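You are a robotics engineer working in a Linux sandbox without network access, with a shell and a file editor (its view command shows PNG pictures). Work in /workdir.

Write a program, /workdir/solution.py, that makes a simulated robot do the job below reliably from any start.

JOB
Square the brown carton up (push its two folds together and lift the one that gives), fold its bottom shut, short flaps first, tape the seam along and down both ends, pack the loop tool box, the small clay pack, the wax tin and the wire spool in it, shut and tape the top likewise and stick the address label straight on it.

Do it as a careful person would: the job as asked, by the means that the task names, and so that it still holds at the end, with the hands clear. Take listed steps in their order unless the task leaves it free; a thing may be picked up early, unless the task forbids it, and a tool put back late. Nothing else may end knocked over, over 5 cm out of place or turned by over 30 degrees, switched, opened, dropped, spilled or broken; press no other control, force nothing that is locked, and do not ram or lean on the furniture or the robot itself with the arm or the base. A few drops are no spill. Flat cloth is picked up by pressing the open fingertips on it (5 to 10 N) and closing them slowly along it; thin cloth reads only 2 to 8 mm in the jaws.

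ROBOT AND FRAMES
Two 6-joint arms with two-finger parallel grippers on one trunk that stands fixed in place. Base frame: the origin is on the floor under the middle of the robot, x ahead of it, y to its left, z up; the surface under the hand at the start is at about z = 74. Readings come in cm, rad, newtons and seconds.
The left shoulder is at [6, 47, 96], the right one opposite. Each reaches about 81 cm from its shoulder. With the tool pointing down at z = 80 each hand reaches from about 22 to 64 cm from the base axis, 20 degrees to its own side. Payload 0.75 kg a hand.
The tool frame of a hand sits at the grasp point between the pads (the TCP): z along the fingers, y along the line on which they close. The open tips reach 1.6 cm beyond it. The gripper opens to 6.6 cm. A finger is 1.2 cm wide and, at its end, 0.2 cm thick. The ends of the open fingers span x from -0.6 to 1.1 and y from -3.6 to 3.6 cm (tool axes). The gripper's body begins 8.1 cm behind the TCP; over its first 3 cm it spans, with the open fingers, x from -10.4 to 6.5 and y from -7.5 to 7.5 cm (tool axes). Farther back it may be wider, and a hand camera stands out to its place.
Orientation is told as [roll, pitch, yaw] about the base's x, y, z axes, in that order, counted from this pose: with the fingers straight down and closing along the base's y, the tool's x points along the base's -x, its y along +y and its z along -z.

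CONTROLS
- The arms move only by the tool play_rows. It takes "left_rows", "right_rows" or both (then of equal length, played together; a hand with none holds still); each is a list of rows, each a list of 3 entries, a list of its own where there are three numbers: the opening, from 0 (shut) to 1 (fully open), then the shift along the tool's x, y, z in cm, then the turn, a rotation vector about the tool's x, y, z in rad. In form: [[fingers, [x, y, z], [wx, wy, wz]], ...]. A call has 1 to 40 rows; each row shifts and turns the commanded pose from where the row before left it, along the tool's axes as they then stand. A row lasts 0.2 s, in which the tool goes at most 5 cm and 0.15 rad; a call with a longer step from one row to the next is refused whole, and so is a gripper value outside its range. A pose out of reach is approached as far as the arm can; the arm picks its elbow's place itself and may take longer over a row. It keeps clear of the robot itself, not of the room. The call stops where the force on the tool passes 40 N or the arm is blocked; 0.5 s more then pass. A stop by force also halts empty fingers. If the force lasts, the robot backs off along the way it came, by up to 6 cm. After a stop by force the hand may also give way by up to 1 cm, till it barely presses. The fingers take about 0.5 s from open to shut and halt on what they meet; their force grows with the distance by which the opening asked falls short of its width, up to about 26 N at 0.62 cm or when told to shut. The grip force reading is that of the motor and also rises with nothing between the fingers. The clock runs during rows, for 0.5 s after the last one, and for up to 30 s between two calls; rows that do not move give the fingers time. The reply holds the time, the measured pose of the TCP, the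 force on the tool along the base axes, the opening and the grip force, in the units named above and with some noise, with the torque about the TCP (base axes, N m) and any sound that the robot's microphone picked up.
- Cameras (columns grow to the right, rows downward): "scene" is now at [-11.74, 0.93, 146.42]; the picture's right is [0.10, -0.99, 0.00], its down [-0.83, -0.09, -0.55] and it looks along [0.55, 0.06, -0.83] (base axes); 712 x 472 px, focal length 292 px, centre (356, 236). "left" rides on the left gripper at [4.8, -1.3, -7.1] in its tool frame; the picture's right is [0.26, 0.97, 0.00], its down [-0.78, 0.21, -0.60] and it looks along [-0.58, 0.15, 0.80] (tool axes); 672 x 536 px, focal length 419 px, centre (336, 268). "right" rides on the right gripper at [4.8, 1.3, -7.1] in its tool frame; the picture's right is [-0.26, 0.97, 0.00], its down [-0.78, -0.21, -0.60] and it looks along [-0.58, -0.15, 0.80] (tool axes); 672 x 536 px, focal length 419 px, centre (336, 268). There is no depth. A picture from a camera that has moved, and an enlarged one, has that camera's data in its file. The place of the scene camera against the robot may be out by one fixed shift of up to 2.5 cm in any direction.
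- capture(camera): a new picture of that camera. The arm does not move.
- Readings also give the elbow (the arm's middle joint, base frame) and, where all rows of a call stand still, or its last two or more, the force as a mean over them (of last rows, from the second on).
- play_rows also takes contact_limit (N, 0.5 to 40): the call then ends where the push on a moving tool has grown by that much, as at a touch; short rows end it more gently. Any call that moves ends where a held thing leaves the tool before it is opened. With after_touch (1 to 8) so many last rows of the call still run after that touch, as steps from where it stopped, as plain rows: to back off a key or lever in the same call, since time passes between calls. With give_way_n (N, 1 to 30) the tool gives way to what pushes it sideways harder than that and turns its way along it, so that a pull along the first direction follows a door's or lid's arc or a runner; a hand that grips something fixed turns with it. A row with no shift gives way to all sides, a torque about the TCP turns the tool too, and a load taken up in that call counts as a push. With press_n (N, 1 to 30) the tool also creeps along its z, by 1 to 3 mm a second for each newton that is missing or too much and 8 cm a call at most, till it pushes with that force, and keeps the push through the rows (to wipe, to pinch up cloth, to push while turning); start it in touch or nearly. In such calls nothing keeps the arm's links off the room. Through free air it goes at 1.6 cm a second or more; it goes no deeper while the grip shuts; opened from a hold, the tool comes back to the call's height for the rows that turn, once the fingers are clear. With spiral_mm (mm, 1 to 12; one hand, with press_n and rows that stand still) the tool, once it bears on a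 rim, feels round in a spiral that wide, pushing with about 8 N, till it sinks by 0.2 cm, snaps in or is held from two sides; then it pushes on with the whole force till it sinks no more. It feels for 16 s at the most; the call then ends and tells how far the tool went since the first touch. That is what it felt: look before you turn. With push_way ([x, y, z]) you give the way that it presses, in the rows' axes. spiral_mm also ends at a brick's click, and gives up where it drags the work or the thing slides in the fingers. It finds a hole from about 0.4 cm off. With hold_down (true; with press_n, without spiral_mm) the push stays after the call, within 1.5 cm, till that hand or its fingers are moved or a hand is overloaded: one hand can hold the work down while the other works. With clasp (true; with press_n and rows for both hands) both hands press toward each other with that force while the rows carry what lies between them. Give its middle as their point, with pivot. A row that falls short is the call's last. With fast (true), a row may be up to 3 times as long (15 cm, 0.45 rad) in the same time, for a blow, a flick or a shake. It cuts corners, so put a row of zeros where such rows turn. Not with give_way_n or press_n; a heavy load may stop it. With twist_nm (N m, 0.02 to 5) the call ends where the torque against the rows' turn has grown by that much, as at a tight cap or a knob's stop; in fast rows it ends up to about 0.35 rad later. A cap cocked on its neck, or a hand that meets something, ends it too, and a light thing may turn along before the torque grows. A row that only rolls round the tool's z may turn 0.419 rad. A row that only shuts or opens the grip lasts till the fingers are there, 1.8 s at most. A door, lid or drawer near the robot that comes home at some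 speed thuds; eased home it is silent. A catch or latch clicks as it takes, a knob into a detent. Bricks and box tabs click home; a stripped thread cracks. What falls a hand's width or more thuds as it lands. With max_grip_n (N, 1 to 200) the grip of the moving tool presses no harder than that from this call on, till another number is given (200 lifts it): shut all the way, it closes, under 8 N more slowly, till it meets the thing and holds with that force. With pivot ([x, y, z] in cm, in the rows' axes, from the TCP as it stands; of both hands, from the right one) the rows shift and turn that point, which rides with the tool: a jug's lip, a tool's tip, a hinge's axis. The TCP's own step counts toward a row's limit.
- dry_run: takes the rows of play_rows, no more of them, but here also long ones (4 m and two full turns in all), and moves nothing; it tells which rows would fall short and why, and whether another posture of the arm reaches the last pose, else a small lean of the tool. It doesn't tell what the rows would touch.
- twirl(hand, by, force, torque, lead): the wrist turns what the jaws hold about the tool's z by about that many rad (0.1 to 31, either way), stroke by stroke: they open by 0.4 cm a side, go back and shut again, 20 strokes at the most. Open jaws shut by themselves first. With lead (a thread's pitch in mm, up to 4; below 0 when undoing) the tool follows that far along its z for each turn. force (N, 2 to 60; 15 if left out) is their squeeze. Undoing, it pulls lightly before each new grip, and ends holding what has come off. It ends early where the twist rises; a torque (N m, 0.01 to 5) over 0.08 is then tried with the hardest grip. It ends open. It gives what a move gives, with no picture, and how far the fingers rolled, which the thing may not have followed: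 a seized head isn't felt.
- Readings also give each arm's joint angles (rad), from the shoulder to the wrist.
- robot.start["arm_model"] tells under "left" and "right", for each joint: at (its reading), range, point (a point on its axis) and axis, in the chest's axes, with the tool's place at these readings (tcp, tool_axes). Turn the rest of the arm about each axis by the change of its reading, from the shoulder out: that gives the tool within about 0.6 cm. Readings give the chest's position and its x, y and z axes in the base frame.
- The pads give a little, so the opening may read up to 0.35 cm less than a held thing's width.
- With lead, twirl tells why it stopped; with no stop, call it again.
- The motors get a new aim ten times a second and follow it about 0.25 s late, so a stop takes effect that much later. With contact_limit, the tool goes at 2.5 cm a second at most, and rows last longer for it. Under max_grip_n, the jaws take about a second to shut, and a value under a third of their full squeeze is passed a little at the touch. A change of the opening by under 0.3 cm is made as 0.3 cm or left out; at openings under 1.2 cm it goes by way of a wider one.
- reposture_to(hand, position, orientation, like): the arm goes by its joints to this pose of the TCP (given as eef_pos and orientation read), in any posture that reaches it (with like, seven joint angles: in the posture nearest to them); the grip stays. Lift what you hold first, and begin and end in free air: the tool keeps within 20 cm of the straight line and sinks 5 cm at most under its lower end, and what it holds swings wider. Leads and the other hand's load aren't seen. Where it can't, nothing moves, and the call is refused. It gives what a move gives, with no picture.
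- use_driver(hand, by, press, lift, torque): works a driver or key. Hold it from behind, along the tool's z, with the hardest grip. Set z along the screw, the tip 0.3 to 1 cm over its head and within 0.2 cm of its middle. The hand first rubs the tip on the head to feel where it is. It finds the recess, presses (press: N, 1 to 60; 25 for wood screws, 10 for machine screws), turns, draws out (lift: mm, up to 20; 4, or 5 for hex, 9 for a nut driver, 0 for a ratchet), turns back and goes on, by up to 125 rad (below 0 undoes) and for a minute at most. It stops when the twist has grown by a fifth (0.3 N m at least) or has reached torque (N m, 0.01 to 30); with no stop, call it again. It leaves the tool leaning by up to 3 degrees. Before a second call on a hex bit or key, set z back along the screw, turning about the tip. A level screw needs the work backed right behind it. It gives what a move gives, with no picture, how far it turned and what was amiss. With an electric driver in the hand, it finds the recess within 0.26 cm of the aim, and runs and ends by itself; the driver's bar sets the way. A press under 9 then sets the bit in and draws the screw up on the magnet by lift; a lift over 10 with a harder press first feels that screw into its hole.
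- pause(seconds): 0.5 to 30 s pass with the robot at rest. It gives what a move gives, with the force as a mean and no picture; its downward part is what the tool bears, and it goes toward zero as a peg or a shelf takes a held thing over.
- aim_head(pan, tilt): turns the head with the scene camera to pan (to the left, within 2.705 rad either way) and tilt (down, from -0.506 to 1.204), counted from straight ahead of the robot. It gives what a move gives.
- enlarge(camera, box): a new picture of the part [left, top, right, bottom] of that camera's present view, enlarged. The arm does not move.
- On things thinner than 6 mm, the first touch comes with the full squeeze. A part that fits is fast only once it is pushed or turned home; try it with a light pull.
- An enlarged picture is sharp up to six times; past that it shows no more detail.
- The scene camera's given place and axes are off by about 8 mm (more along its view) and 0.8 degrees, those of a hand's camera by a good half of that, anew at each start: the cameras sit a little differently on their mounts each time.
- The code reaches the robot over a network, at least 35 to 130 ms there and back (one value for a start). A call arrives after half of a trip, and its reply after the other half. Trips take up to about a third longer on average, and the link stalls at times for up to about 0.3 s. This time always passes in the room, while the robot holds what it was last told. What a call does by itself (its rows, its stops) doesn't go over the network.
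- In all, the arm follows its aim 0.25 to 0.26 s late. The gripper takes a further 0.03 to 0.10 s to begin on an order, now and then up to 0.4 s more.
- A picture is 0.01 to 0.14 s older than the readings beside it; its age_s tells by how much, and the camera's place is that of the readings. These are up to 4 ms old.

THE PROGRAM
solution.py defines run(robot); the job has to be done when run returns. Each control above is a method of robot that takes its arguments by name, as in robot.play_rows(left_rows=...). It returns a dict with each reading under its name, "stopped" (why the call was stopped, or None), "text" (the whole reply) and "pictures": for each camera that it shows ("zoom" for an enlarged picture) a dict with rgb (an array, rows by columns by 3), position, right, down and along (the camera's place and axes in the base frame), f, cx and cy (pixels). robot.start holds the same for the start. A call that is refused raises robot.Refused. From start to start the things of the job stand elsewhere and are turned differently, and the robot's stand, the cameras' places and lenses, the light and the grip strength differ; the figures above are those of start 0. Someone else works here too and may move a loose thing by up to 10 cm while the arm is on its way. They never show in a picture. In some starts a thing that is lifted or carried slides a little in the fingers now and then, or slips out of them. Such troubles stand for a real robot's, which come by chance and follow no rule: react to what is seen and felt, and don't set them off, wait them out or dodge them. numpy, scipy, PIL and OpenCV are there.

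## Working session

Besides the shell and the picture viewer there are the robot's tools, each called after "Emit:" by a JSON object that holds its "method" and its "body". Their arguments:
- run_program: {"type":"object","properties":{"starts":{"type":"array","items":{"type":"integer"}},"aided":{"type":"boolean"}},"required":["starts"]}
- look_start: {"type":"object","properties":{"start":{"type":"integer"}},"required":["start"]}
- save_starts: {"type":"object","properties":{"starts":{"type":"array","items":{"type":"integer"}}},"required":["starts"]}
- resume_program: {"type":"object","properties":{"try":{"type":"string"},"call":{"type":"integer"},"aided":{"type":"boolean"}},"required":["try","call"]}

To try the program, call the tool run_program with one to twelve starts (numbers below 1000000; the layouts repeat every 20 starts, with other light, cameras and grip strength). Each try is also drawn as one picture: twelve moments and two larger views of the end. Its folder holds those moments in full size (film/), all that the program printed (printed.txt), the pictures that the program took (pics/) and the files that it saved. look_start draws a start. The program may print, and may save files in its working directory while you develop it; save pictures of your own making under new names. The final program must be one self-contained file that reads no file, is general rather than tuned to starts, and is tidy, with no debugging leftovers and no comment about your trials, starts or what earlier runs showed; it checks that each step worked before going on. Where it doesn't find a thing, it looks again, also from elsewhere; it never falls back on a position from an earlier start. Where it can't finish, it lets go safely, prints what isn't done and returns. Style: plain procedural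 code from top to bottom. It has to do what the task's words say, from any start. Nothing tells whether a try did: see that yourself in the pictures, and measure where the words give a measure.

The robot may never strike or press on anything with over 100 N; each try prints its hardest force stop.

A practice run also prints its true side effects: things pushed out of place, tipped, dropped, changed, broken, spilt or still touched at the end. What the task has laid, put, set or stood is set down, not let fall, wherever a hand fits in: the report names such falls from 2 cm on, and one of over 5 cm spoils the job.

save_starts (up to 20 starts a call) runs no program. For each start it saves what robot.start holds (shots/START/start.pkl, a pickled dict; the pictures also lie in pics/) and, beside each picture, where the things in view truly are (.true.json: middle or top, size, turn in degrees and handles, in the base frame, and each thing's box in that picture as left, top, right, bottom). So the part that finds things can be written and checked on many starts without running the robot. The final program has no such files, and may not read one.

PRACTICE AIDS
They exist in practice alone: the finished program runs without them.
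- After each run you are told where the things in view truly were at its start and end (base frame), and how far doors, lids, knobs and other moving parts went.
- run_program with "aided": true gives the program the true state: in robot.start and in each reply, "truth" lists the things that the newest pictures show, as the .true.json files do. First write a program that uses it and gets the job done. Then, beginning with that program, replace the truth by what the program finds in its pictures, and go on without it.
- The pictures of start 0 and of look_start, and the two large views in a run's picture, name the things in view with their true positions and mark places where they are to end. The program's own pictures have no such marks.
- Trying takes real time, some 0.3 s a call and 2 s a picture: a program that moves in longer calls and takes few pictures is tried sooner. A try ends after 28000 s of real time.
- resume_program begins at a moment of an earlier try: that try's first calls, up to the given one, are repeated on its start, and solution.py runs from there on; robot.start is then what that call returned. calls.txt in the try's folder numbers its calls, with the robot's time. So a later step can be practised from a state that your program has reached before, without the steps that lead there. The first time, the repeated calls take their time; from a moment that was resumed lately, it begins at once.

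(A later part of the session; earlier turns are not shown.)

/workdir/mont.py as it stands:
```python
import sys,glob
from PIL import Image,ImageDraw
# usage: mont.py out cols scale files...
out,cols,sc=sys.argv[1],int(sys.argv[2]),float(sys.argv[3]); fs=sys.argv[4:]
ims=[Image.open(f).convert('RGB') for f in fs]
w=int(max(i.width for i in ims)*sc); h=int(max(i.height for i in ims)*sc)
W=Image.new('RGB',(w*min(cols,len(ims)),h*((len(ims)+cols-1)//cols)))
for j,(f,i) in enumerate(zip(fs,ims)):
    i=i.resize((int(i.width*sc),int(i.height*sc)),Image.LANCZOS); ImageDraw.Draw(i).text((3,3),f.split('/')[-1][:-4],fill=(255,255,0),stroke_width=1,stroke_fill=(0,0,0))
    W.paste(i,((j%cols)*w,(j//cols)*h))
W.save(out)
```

View /workdir/v/a.png

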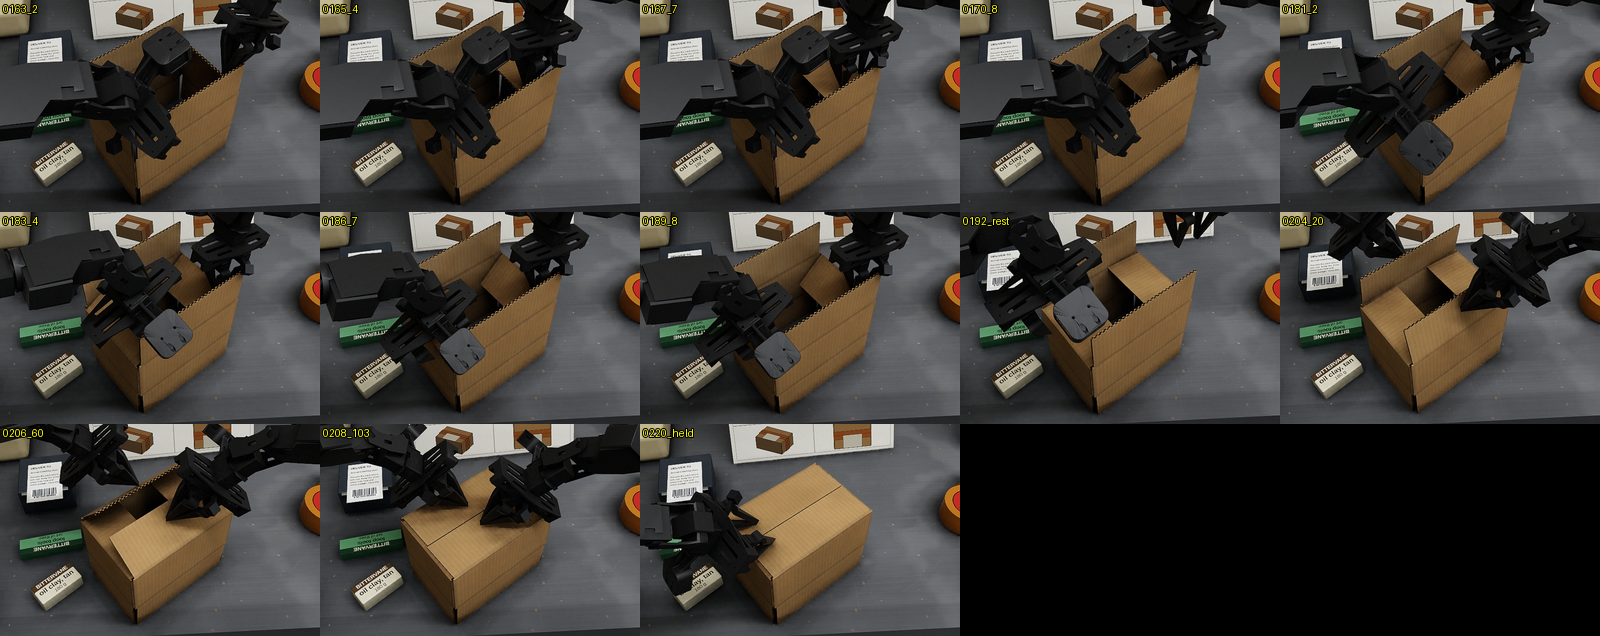

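```bash
cd /workdir && cat dev/motion.py
```

```text
import re

import cv2
import numpy as np
from scipy.ndimage import map_coordinates
from scipy.optimize import least_squares
from scipy.spatial.transform import Rotation as Rot

HANDS = ('left', 'right')
TABLE = 74.0
UP = np.array([0.0, 0.0, 1.0])
DOWN = np.diag([-1.0, 1.0, -1.0])
SHOULDER = {'left': np.array([6.0, 47.0, 96.0]), 'right': np.array([6.0, -47.0, 96.0])}
SIGN = {'left': -1, 'right': 1}
Q_LOW = np.array([-3.054, -1.815, 0.035, -3.054, -1.8326, -3.054])
Q_HIGH = np.array([3.054, 1.2217, 3.1067, 3.054, 2.199, 3.054])
HAND_LENGTH = 19.97
TIP = np.array([0.25, 0.0, 1.56])
STIFFNESS = np.array([43.0, 265.0, 227.0, 10.4, 37.1, 10.4])
SAG = np.radians([0.0, 0.19, 0.075, 0.55, 0.25, 0.0])
FRICTION = np.radians([0.17, 0.35, 0.25, 0.26, 0.22, 0.18])
LOAD_FRICTION = np.radians([0.0, 0.085, 0.06, 0.0, 0.0, 0.0])
S = {}


class Failure(Exception):
    pass


# ---------------------------------------------------------------- geometry

def vec(*v):
    return np.array(v, float)


def unit(v):
    return np.asarray(v, float) / np.linalg.norm(v)


def turn(v):
    return Rot.from_rotvec(np.asarray(v, float)).as_matrix()


def rotvec(R):
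    return Rot.from_matrix(R).as_rotvec()


def cos_sin(degrees):
    return np.cos(np.radians(degrees)), np.sin(np.radians(degrees))


def rx(degrees):
    c, s = cos_sin(degrees)
    return np.array([[1, 0, 0], [0, c, -s], [0, s, c]])


def ry(degrees):
    c, s = cos_sin(degrees)
    return np.array([[c, 0, s], [0, 1, 0], [-s, 0, c]])


def rz(degrees):
    c, s = cos_sin(degrees)
    return np.array([[c, -s, 0], [s, c, 0], [0, 0, 1]])


def axes(z, x=None, y=None):
    """The rotation with the given z axis whose x (or y) axis is nearest to the given one."""
    z = unit(z)
    if x is None:
        x = np.cross(y, z)
    x = unit(np.asarray(x, float) - z * np.dot(x, z))
    return np.stack([x, np.cross(z, x), z], 1)


# ---------------------------------------------------------------- the arms

def links(hand, q):
    """Joint axes, elbow, wrist and the tool's axes."""
    s, d = SIGN[hand], np.degrees(q)
    upper = rz(s * d[0]) @ ry(d[1])
    fore = upper @ ry(d[2])
    rolled = fore @ rz(s * d[3])
    R = rolled @ ry(d[4]) @ rz(s * d[5])
    elbow = SHOULDER[hand] + upper @ vec(6, 0, 30)
    hinges = np.array([s * UP, upper[:, 1], upper[:, 1], s * fore[:, 2], rolled[:, 1], s * R[:, 2]])
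    return hinges, elbow, elbow + 30 * fore[:, 2], R


def fk(hand, q):
    _, _, wrist, R = links(hand, q)
    return wrist + HAND_LENGTH * R[:, 2], R


def ik(hand, p, R, flip=1):
    """Joint angles for a pose, with the wrist bent to the side given by flip."""
    s = SIGN[hand]
    w = np.asarray(p) - HAND_LENGTH * R[:, 2] - SHOULDER[hand]
    upper, kink = np.hypot(6, 30), np.arctan2(6, 30)
    c = np.clip((w @ w - upper ** 2 - 900) / (60 * upper), -1, 1)
    bend = np.arccos(c)
    q0 = np.arctan2(w[1], w[0])
    q1 = np.arctan2(np.hypot(w[0], w[1]), w[2]) - np.arctan2(30 * np.sin(bend), upper + 30 * c) - kink
    M = (rz(np.degrees(q0)) @ ry(np.degrees(q1 + bend + kink))).T @ R
    return vec(s * q0, q1, bend + kink, s * np.arctan2(flip * M[1, 2], flip * M[0, 2]),
               flip * np.arccos(np.clip(M[2, 2], -1, 1)), s * np.arctan2(flip * M[2, 1], -flip * M[2, 0]))


def slack(q):
    """How far a posture is from the joints' ends, the stretched arm and the straight wrist."""
    return min((q - Q_LOW).min(), (Q_HIGH - q).min(), q[2] - 0.45, abs(q[4]) - 0.15, 2.0 - q[4])


def ease(hand, path, flip=1):
    """The least slack along a path; below zero also where the wrist would have to spin round."""
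    q = np.array([ik(hand, *point[:2], flip) for point in path])
    return min(min(slack(a) for a in q), 1 - np.abs(np.diff(q, axis=0)).max(initial=0))


def leverage(hand, q, point):
    """Rows: the torque in N m at each joint for 1 N at the point."""
    hinges, elbow, wrist, _ = links(hand, q)
    roots = np.array([SHOULDER[hand], SHOULDER[hand], elbow, elbow, wrist, wrist])
    return np.cross(hinges, point - roots) / 100


def weight(hand, q):
    """The torque of the arm's own weight at each joint."""
    _, elbow, wrist, R = links(hand, q)
    parts = ((2, 7.8, 0.35 * SHOULDER[hand] + 0.65 * elbow), (3, 2.9, 0.6 * elbow + 0.4 * wrist),
             (4, 3.9, 0.2 * elbow + 0.8 * wrist), (6, 7.8, wrist + R @ vec(-1, 0, 9)))
    return -sum(load * leverage(hand, q, centre)[:, 2] * (np.arange(6) < last) for last, load, centre in parts)


def note(reply):
    S['read'].update({key: value for key, value in reply.items() if key != 'pictures'})
    return reply


def read_pose(hand):
    r = S['read']
    return np.array(r[hand + '_eef_pos']), Rot.from_euler('xyz', r[hand + '_orientation']).as_matrix() @ DOWN


def read_joints(hand):
    return np.delete(S['read'][hand + '_joint angles'], 2)


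def joints(hand):
    return read_joints(hand) + S[hand]['offset']


def pose(hand):
    return fk(hand, joints(hand))


def tip(hand):
    p, R = pose(hand)
    return p + R @ TIP


def width(hand):
    return S['read'][hand + '_width']


def force(hand):
    return np.array(S['read'][hand + '_contact_force'])


def begin(robot):
    S.clear()
    S['read'] = {}
    note(robot.start)
    for hand in HANDS:
        S[hand] = dict(offset=np.zeros(6), mount=np.zeros(6), grip=1.0, load=None, carrying=False, sent=read_pose(hand))
        rest(hand)


def rest(hand):
    """Takes the place where the arm stands for its aim."""
    S[hand].update(aim=pose(hand), q=joints(hand), way=np.zeros(6), trim=np.zeros(6))


def command(hand, q):
    """The pose to ask for so that the soft, rubbing joints come to rest at q."""
    arm = S[hand]
    arm['way'] = np.clip(arm['way'] + (q - arm['q']) / 0.004, -1, 1)
    arm['q'] = q
    torque = weight(hand, q)
    lead = arm['way'] * (FRICTION + LOAD_FRICTION * np.abs(torque)) - SAG * torque + arm['trim']
    if arm['load'] is not None:
        p, R = fk(hand, q)
        lead = lead + arm['load'][0] * leverage(hand, q, p + R @ arm['load'][1])[:, 2] / STIFFNESS
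    return fk(hand, q - arm['offset'] + lead)


def swing(robot, hand, p, R):
    """Goes to a pose by the joints, through free air, never below the straight line."""
    arm = S[hand]
    start, goal = arm['q'], ik(hand, p, R)
    low, path = arm['aim'][0][2], []
    for t in np.linspace(0, 1, 2 + int(np.abs((goal - start) * vec(2, 2, 1.5, 1, 1, 1)).max() / 0.12))[1:]:
        place, facing = fk(hand, start + (goal - start) * t)
        place[2] = max(place[2], low + (p[2] - low) * t)
        path.append((place, facing))
    arm['trim'] = np.zeros(6)
    return play(robot, {hand: path})


def line(a, b, step=2.0, angle=0.1, count=None):
    w = rotvec(a[1].T @ b[1])
    if count is None:
        count = int(max(1, np.ceil(np.linalg.norm(b[0] - a[0]) / step), np.ceil(np.linalg.norm(w) / angle)))
    return [(a[0] + (b[0] - a[0]) * t, a[1] @ turn(w * t)) for t in np.arange(1, count + 1) / count]


def play(robot, paths, **options):
    """Leads the hands along lists of poses, in step with each other; a pose may carry a new opening."""
    goals = []
    for k in range(max(len(path) for path in paths.values())):
        goals.append({})
        for hand, path in paths.items():
            arm, point = S[hand], path[min(k, len(path) - 1)]
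            arm['aim'], arm['grip'] = point[:2], point[2] if len(point) > 2 else arm['grip']
            goals[-1][hand] = (*command(hand, ik(hand, *arm['aim'], np.sign(arm['q'][4]))), float(np.clip(arm['grip'], 0, 1)))
    while True:
        trail, done = {hand: [S[hand]['sent']] for hand in paths}, []
        for k, goal in enumerate(goals):
            pieces = max(len(line(trail[hand][-1], goal[hand], 4.8, 0.145)) for hand in paths)
            done += [k] * (pieces - 1) + [k + 1]
            for hand in paths:
                trail[hand] += [(p, R, goal[hand][2]) for p, R in line(trail[hand][-1], goal[hand], count=pieces)]
        rows = {hand + '_rows': [[b[2], (a[1].T @ (b[0] - a[0])).tolist(), rotvec(a[1].T @ b[1]).tolist()]
                                 for a, b in zip(poses, poses[1:41])] for hand, poses in trail.items()}
        reply = note(robot.play_rows(**rows, **options))
        why, last = reply['stopped'], min(40, len(done))
        if not why and 'out of reach' in reply['text']:
            for hand in paths:
                anchor(robot, hand)
            return 'out of reach'
        for hand in paths:
            S[hand]['sent'] = sent_after_stop(hand, trail[hand], why) if why else trail[hand][last][:2]
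        if why and 'left the tool' in why and not any(S[hand]['carrying'] for hand in paths):
            row = re.search(r'row (\d+)', why)
            goals = goals[min(done[int(row[1]) - 1 if row else last - 1], len(goals) - 1):]
        elif why:
            for hand in paths:
                rest(hand)
            return why
        else:
            goals = goals[done[last - 1]:]
            if not goals:
                return None


def anchor(robot, hand):
    """Makes the commanded pose known again by sending the arm to where it stands."""
    r, S[hand]['sent'] = S['read'], read_pose(hand)
    try:
        note(robot.reposture_to(hand=hand, position=list(r[hand + '_eef_pos']), orientation=list(r[hand + '_orientation']),
                                like=list(r[hand + '_joint angles'])))
    except robot.Refused:
        pass
    rest(hand)


def sent_after_stop(hand, poses, why):
    row = re.search(r'row (\d+)', why)
    if not row or "row's line" not in why:
        return read_pose(hand)
    a, b = poses[int(row[1]) - 1:int(row[1]) + 1]
    d = b[0] - a[0]
    t = (read_pose(hand)[0] - a[0]) @ d / max(d @ d, 1e-9)
    return a[0] + t * d, a[1] @ turn(rotvec(a[1].T @ b[1]) * np.clip(t, 0, 1))


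def move(robot, hand, p=None, R=None, step=2.0, angle=0.1, **options):
    a = S[hand]['aim']
    b = (a[0] if p is None else np.array(p, float), a[1] if R is None else R)
    return play(robot, {hand: line(a, b, step, angle)}, **options)


def shift(robot, hand, d, **options):
    return move(robot, hand, S[hand]['aim'][0] + np.asarray(d, float), **options)


def grip(robot, hand, opening, rows=2, **options):
    S[hand]['grip'] = opening
    return play(robot, {hand: [S[hand]['aim']] * rows}, **options)


def settle(robot, *hands, within=0.15, times=3):
    """Trims the commands till the hands stand at their aims."""
    for _ in range(times):
        off = [h for h in hands if within < np.linalg.norm(pose(h)[0] - S[h]['aim'][0]) < 2]
        if not off:
            break
        for hand in off:
            arm = S[hand]
            error = arm['q'] - joints(hand)
            worth = np.abs(error) > 0.0015
            arm['way'] = np.where(worth, np.sign(error), arm['way'])
            arm['trim'] = arm['trim'] + error * worth
        play(robot, {hand: [S[hand]['aim']] * 2 for hand in off})
```

```bash
cd /workdir && cat dev/job.py && cat dev/dbg.py && cat solution.py && cat see.sh
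```

```text
from vision import *

SIDE = {'left': 1, 'right': -1}
OTHER = {'left': 'right', 'right': 'left'}
LEFT = vec(0, 1, 0)
HALF_LENGTH, HALF_WIDTH = 11.15, 7.65


def at(point, R, *opening):
    """The pose that puts the fingertips at a point."""
    return (point - R @ TIP, R, *opening)


def leaning(toward, degrees, x):
    """The tool pointing down, with its wrist leant toward a side."""
    c, s = cos_sin(degrees)
    return axes(-s * np.asarray(toward) - c * UP, x=x)


def approach(robot, hand, p, R, opening=None, by=None):
    """Comes to a pose from a point a little off it, from behind and above if none is given."""
    if opening is not None:
        S[hand]['grip'] = opening
    swing(robot, hand, p + (3 * UP - 5 * R[:, 2] if by is None else by), R)
    move(robot, hand, p, step=1.5)
    settle(robot, hand)


def withdraw(robot, hand, back=6, up=3):
    shift(robot, hand, up * UP - back * S[hand]['aim'][1][:, 2])


def park(robot, *hands):
    for hand in hands:
        swing(robot, hand, PARK[hand], DOWN)


def handy(hand, p, R):
    """The same grasp with the hand turned over, where that keeps the last joint off its end."""
    return R @ rz(180) if abs(ik(hand, p, R)[5]) > 2.5 else R


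def pinch_long_flap(robot, hand, box, side, angle=0):
    """Takes hold of the far (1) or near (-1) long flap at the hand's own end."""
    (c, u, w), k, (cos, sin) = box, SIDE[hand], cos_sin(angle)
    out = cos * UP - sin * side * w
    p = c + side * HALF_WIDTH * w + 6 * k * u + 6.2 * out
    R = handy(hand, p, axes(-0.82 * out - 0.57 * k * u, x=-k * u))
    approach(robot, hand, p, R, 0.6, -7 * R[:, 2])
    grip(robot, hand, 0, 4)


def let_go(robot, hand):
    grip(robot, hand, 0.5, 3)
    withdraw(robot, hand, 7, 1)


def carry_box(robot, hand, box, goal):
    """Takes the light carton, held by a flap, to another place."""
    p, R = S[hand]['aim']
    angle = np.degrees(np.arctan2(np.cross(box[1], goal[1])[2], box[1] @ goal[1]))
    play(robot, {hand: [(box[0] + t * (goal[0] - box[0]) + rz(t * angle) @ (p - box[0]) + min(1, 5 * t, 5 - 5 * t) * 0.8 * UP,
                         rz(t * angle) @ R) for t in np.linspace(0, 1, 16)[1:]]})
    settle(robot, hand)


def through(keys, count=5):
    """Points on the straight lines from key to key."""
    return [point for a, b in zip(keys, keys[1:]) for point in np.linspace(a, b, count + 1)[1:]]


def over_short_hinge(hand, box, inward, height, aside, lean, gap):
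    """The pose that puts the inner fingertip at a place measured from the hinge of the hand's short flap."""
    (c, u, w), k = box, SIDE[hand]
    R = leaning(k * u, lean, k * w)
    point = c + k * (HALF_LENGTH - inward) * u + (height - 0.4) * UP - aside * w
    return at(point + gap / 2 * R[:, 1] * np.sign(k * u @ R[:, 1]), R, gap / 6.6)


def fold_short_flap(robot, hand, box):
    """Pushes a short flap in next to the near wall, then nips it against its wall so that it will stay level."""
    keys = [(-2.4, 5.8, 6.2, 30, 0), (0, 6, 6.2, 30, 0), (3.6, 5.2, 6.2, 30, 0), (5.2, 3.4, 5.5, 25, 0), (5.2, 1.7, 4.2, 15, 0),
            (5, 1.7, 2.5, 10, 6.2), (4.2, -0.6, 2.5, 10, 5.4), (3.2, -2.2, 2.5, 10, 4.2), (1.3, -2.2, 2.5, 10, 1.5)]
    approach(robot, hand, *over_short_hinge(hand, box, *keys[0]), 6 * UP + SIDE[hand] * box[1])
    for i, j in ((0, 2), (2, 4), (4, 7), (7, 8)):
        play(robot, {hand: [over_short_hinge(hand, box, *key) for key in through(keys[i:j + 1])]})
        DEBUG(robot, j, hand)


def release_short_flaps(robot, box):
    note(robot.pause(seconds=10))
    keys = [(1.3, -2.2, 2.5, 10, 1.5), (3, -2, 2.5, 10, 4.2), (3, 2, 2.5, 10, 4.6), (1, 9, 2.5, 10, 4.6)]
    play(robot, {hand: [over_short_hinge(hand, box, *key) for key in through(keys)] for hand in HANDS})


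def fold_long_flaps(robot, box, start=0):
    """Pushes both long flaps shut at once, so that the carton stays where it is."""
    c, u, w = box

    def arc(hand, angle):
        k, (cos, sin) = SIDE[hand], cos_sin(angle)
        r = np.interp(angle, [0, 90], [5.8, 5.2])
        inward, height = (r * sin - cos, r * cos + 0.3 * sin) if angle > 0 else (FLAP * sin - 1, FLAP * cos - 1.8)
        return at(c + k * (HALF_WIDTH - inward) * w + height * UP, leaning(k * LEFT, 45, vec(-1, 0, 0)))
    for hand in HANDS:
        approach(robot, hand, *arc(hand, start - 12), 0, 6 * UP + 3 * SIDE[hand] * w)
    for lo, hi in ((start - 12, 20), (20, 60), (60, 103)):
        play(robot, {hand: [arc(hand, a) for a in np.linspace(lo, hi, 9)[1:]] for hand in HANDS})
        DEBUG(robot, hi, *HANDS)
    note(robot.pause(seconds=6))
    play(robot, {hand: [arc(hand, a) for a in np.linspace(100, 30, 9)] for hand in HANDS})
    for hand in HANDS:
        withdraw(robot, hand, 5, 4)


def hold_seam(robot, box):
    """Holds both long flaps down with the open left hand, one finger on each."""
    c, u, w = box
    R = leaning(u, 45, -u)
    path = [at(c + 7.5 * u + (5.3 * cos + 0.3) * UP, R, min(1, (HALF_WIDTH - 5.3 * sin - 0.2) / 3.3))
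            for cos, sin in map(cos_sin, np.linspace(40, 104, 10))]
    approach(robot, 'left', *path[0], 3 * UP)
    play(robot, {'left': path})


def DEBUG(robot, *a): pass
import pickle,json,os,sys,traceback
import numpy as np
from vision import *
np.set_printoptions(precision=2,suppress=True,linewidth=200)
class Counter:
    def __init__(s,robot,n=0): s._r=robot; s.n=n; s.start=robot.start; s.Refused=robot.Refused
    def __getattr__(s,name):
        f=getattr(s._r,name)
        def g(**k):
            s.n+=1
            r=f(**k)
            if 'truth' in r: T.clear(); T.update({t['name']:t for t in r['truth']}); TT.update(T)
            if r.get('stopped'): log(f'  [{s.n}] STOP',r['stopped'][:150])
            extra=[l for l in r['text'].split('\n') if l and not l.startswith(('left_','right_','time_s','chest','head pan','right joints','left joints','stopped','stops so','taken')) and 'times; it has' not in l and 'the force is the mean' not in l]
            if extra and name!='dry_run': log(f'  [{s.n}] TEXT',extra)
            return r
        return g
T={}; TT={}; REC=[]
_log=[None]
def log(*a):
    if _log[0] is None: _log[0]=open('log.txt','w')
    print(*a,file=_log[0],flush=True)
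def st(tag,*hands):
    for h in hands or HANDS:
        REC.append((tag,h,S[h]['sent'],read_joints(h),force(h),np.array(S['read'][h+'_wrist_torque']),S[h]['way'].copy())); pickle.dump(REC,open('rec.pkl','wb'))
        p,R=pose(h); a=S[h]['aim']
        log(tag,h[0],'tip',tip(h).round(1),'e',(p-a[0]).round(1),'er',np.degrees(rotvec(R@a[1].T)).round(0),'F',force(h).round(0),'w',width(h),'q',joints(h).round(1))
def snap(robot,tag,P=None,h=25,cam='scene'):
    p=close_up(robot,np.array(P,float),h) if cam=='scene' and P is not None else take(robot,cam)
    keep(p,f'{robot.n:04d}_{tag}')
    return p
def keep(p,name):
    os.makedirs('s',exist_ok=True)
    cv2.imwrite(f's/{name}.png',p['rgb'][:,:,::-1]); pickle.dump(({k:v for k,v in p.items() if k!='rgb'},dict(T)),open(f's/{name}.pkl','wb'))
def fetch(f):
    p,t=pickle.load(open(f[:-4]+'.pkl','rb')); p['rgb']=cv2.imread(f)[:,:,::-1].copy(); p['T']=t; return p
def angles(tag):
    d={''.join(w[0] for w in n[13:].replace(' flap','').split()):t['now'] for n,t in T.items() if 'now' in t and 'carton' in n}
    c=T.get('brown carton inside')
    log(tag,' '.join(f'{k}={d[k]:.0f}' for k in sorted(d,key=lambda k:k[::-1])), (c['top'],c['yaw']) if c else '')
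def drive(robot,stages):
    resumed=robot.start.get('time_s',1)!=0
    if resumed:
        src,name=open('/workdir/resume.txt').read().split()[:2]
        n,state,t,tt=pickle.load(open(f'/workdir/runs/{src}/ck_{name}.pkl','rb'))
        robot=Counter(robot,n); S.clear(); S.update(state); [S[h].setdefault('carrying',False) for h in HANDS]; T.update(t); TT.update(tt)
        names=[s.__name__ for s in stages]
        stages=stages[names.index(name)+1:]
    else:
        robot=Counter(robot); begin(robot); T.update({t['name']:t for t in robot.start.get('truth',[])}); TT.update(T)
    try:
        for s in stages:
            s(robot)
            pickle.dump((robot.n,S,T,TT),open(f'ck_{s.__name__}.pkl','wb'))
            log('== done',s.__name__,'call',robot.n,'t',S['read']['time_s'])
    except Exception:
        log(traceback.format_exc()); print('EXC',traceback.format_exc()[-300:])
import sys; sys.path.insert(0,'/workdir/dev')
from dbg import *
import job; from job import *
G=vec(1.0,.3,0); V=vec(36,-4,88)
def DEBUG(robot,tag,*hands):
    st(tag,*hands); snap(robot,str(tag),V,19); angles(tag)
job.DEBUG=DEBUG
def hinge(name): t=TT['brown carton '+name]; return np.array(t['pivot'])+G
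def frame(robot,end='bottom'):
    take(robot,'scene')
    b,f=hinge(f'back {end} flap'),hinge(f'front {end} flap'); ax=np.array(TT[f'brown carton back {end} flap']['axis'])
    u=unit(ax*[1,1,0]*np.sign(ax[1])); w=np.cross(u,UP); c=min(b,f,key=lambda p:p@w)+7.65*w; log('frame',c,np.degrees(np.arctan2(-u[0],u[1]))); return c,u,w
def stand(robot): pass
def place(robot):
    box=frame(robot); u=rz(35)@LEFT; goal=vec(36,-4,box[0][2]),u,np.cross(u,UP)
    pinch_long_flap(robot,'left',box,-1); let_go(robot,'right'); shift(robot,'right',-5*box[1]+3*UP); carry_box(robot,'left',box,goal); DEBUG(robot,'placed','left')
def shortr(robot):
    fold_short_flap(robot,'right',frame(robot))
def shortl(robot):
    let_go(robot,'left'); box=frame(robot)
    fold_short_flap(robot,'left',box); release_short_flaps(robot,box); DEBUG(robot,'rest')
def longs(robot):
    fold_long_flaps(robot,frame(robot)); park(robot,'right'); hold_seam(robot,frame(robot)); DEBUG(robot,'held','left')
def run(robot): drive(robot,[stand,place,shortr,shortl,longs])
#!/bin/bash
# see.sh [cols] [scale] [glob] : log + montage of newest run
d=$(ls -d /workdir/runs/* | sort -V | tail -1); echo $d; cat $d/log.txt | cut -c1-260 | tail -${TAIL:-70}
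rm -f /workdir/v/a.png; python3 /workdir/mont.py /workdir/v/a.png ${1:-3} ${2:-0.7} $d/s/${3:-*}.png
```

```bash
cd /workdir && cat dev/exp_tape1.py
```

```text
import sys; sys.path.insert(0,'/workdir/dev')
from dbg import *
def at(t,R): return np.asarray(t,float)-R@TIP
def lean(d,a,x): return axes(np.sin(np.radians(a))*np.asarray(d)-np.cos(np.radians(a))*UP,x=x)
G=vec(1.0,.3,0)
def calib(robot): pass
def drag(robot): pass
def sq1(robot): pass
def sq2(robot): pass
def sq3(robot): pass
def stand(robot): pass
def short1(robot): pass
def short2(robot): pass
def over(robot): pass
def long1(robot): pass
def hold(robot): pass
def hinge(name): t=TT['brown carton '+name]; return np.array(t['pivot'])+G
def about(P,a,pose):
    Q=turn(a); return P+Q@(pose[0]-P),Q@pose[1]
V=vec(36,-12,90)
def frame():
    b,f=hinge('back bottom flap'),hinge('front bottom flap'); ax=np.array(TT['brown carton back bottom flap']['axis'])
    u=unit(ax*[1,1,0]*np.sign(ax[1])); return (b+f)/2,u,np.cross(u,UP)
def view(robot,hand,target,sight,dist,right,tag):
    sight=unit(sight); R=axes(sight,x=right)@FACING[hand].T; p=vec(*target)-sight*dist-R@LENS[hand]
    log(tag,p,ik(hand,p,R),slack(ik(hand,p,R)))
    if slack(ik(hand,p,R))<0: return
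    swing(robot,hand,p,R); robot.pause(seconds=.5); snap(robot,tag,cam=hand)
ROLLER=vec(-18.5,-3.17,-.7)
def gunpose(c,a,travel):
    cs,sn=cos_sin(a); R=axes(np.cross(travel,UP),x=UP*cs+travel*sn); return np.array(c)-R@ROLLER,R
def gun(robot):
    shift(robot,'left',-.4*UP)
    R0=rz(5)@DOWN; P=vec(40.8,-45.15,76.3); S['right']['grip']=.8
    swing(robot,'right',P+12*UP,R0); move(robot,'right',P+4*UP); settle(robot,'right'); move(robot,'right',P,step=1); grip(robot,'right',0,4); st('shut','right')
    snap(robot,'shut',cam='right')
    path=[]
    for al,be,a,dx,dy in chain([(-85,90,-90,0,0),(-58,50,-75,4,-1),(-35,20,-42,9,-1)]):
        R=facing(al,be,a); p=P+vec(dx,dy,0); p[2]=74.2-R[2]@lowest(R); path.append((p,R))
    log('ease',ease('right',path))
    play(robot,{'right':path[:10]}); snap(robot,'half',[52,-42,85],20)
    play(robot,{'right':path[10:]}); snap(robot,'up',[52,-42,88],20); st('up','right'); S['right']['load']=(4.5,vec(-8.5,1.4,-.4))
    move(robot,'right',p+vec(-3,0,14),facing(-25,5,-15))
    c,u,v=frame(); p,R=gunpose(c-17*u-2*UP,-10,u); log(p,ik('right',p,R))
    move(robot,'right',p,R); settle(robot,'right'); st('hang','right'); snap(robot,'hang',cam='right'); snap(robot,'hang',c-17*u+6*UP,18)
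ROLL=vec(-7.8,2.8,-.7)
def facing(al,be,a):
    c,s=cos_sin(a); return rz(al)@ry(be)@axes([1,0,0],x=[0,s,c])
def lowest(R):
    z=R[2]; flat=vec(z[0],z[1],0)/(np.hypot(z[0],z[1])+.02)
    return min((c-r*flat-vec(0,0,2.7*np.sign(z[2])) for c,r in ((ROLLER,1.25),(ROLL,5.3))),key=lambda p:p@z)
def chain(keys,n=10):
    return [k for a,b in zip(keys,keys[1:]) for k in np.linspace(a,b,n+1)[1:]]
def go(robot,tag,d,a,step=.5,pic=None):
    c,u,v=S['fr']; E=c-11.35*u
    move(robot,'right',*gunpose(E+d[0]*u+d[1]*UP,a,u),step=step); st(tag,'right')
    p,R=pose('right'); r=p+R@ROLLER-E; log('   roller',round(r@u,1),round(r@v,1),round(r[2],1),S['read']['right_wrist_torque'],S['read']['right_grasp_force'])
    if pic: snap(robot,tag,c+2*UP,14,cam=pic); angles(tag)
def tape1(robot):
    take(robot,'scene'); c,u,v=frame(); c=c+.2*UP; E=c-11.35*u; S['fr']=c,u,v
    move(robot,'right',*gunpose(E-3*u-5.5*UP,-35,u)); settle(robot,'right')
    go(robot,'touch',(1.8,-5.5),-35); go(robot,'up',(1.8,-1.5),-35); go(robot,'edge',(1.5,-1),-15); go(robot,'top',(3,-2.5),15); go(robot,'top3',(10,-3),15)
    shift(robot,'left',4*UP+8*u)
    view(robot,'left',c+12*u-1*UP,-.85*u-.55*v-.2*UP,29,v,'l0')
    go(robot,'top4',(21,-3),25,pic='left')
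def tape2(robot):
    go(robot,'out0',(22,0),35,pic='left');go(robot,'out',(27,0),35,pic='left'); go(robot,'down',(25,-5),50,pic='left'); go(robot,'press',(22,-5),50,pic='left'); go(robot,'back',(22,-5),25,pic='left'); go(robot,'away',(27,-3),25,pic='left')
def run(robot): drive(robot,[calib,drag,sq1,sq2,sq3,stand,short1,short2,over,long1,hold,gun,tape1,tape2])
```

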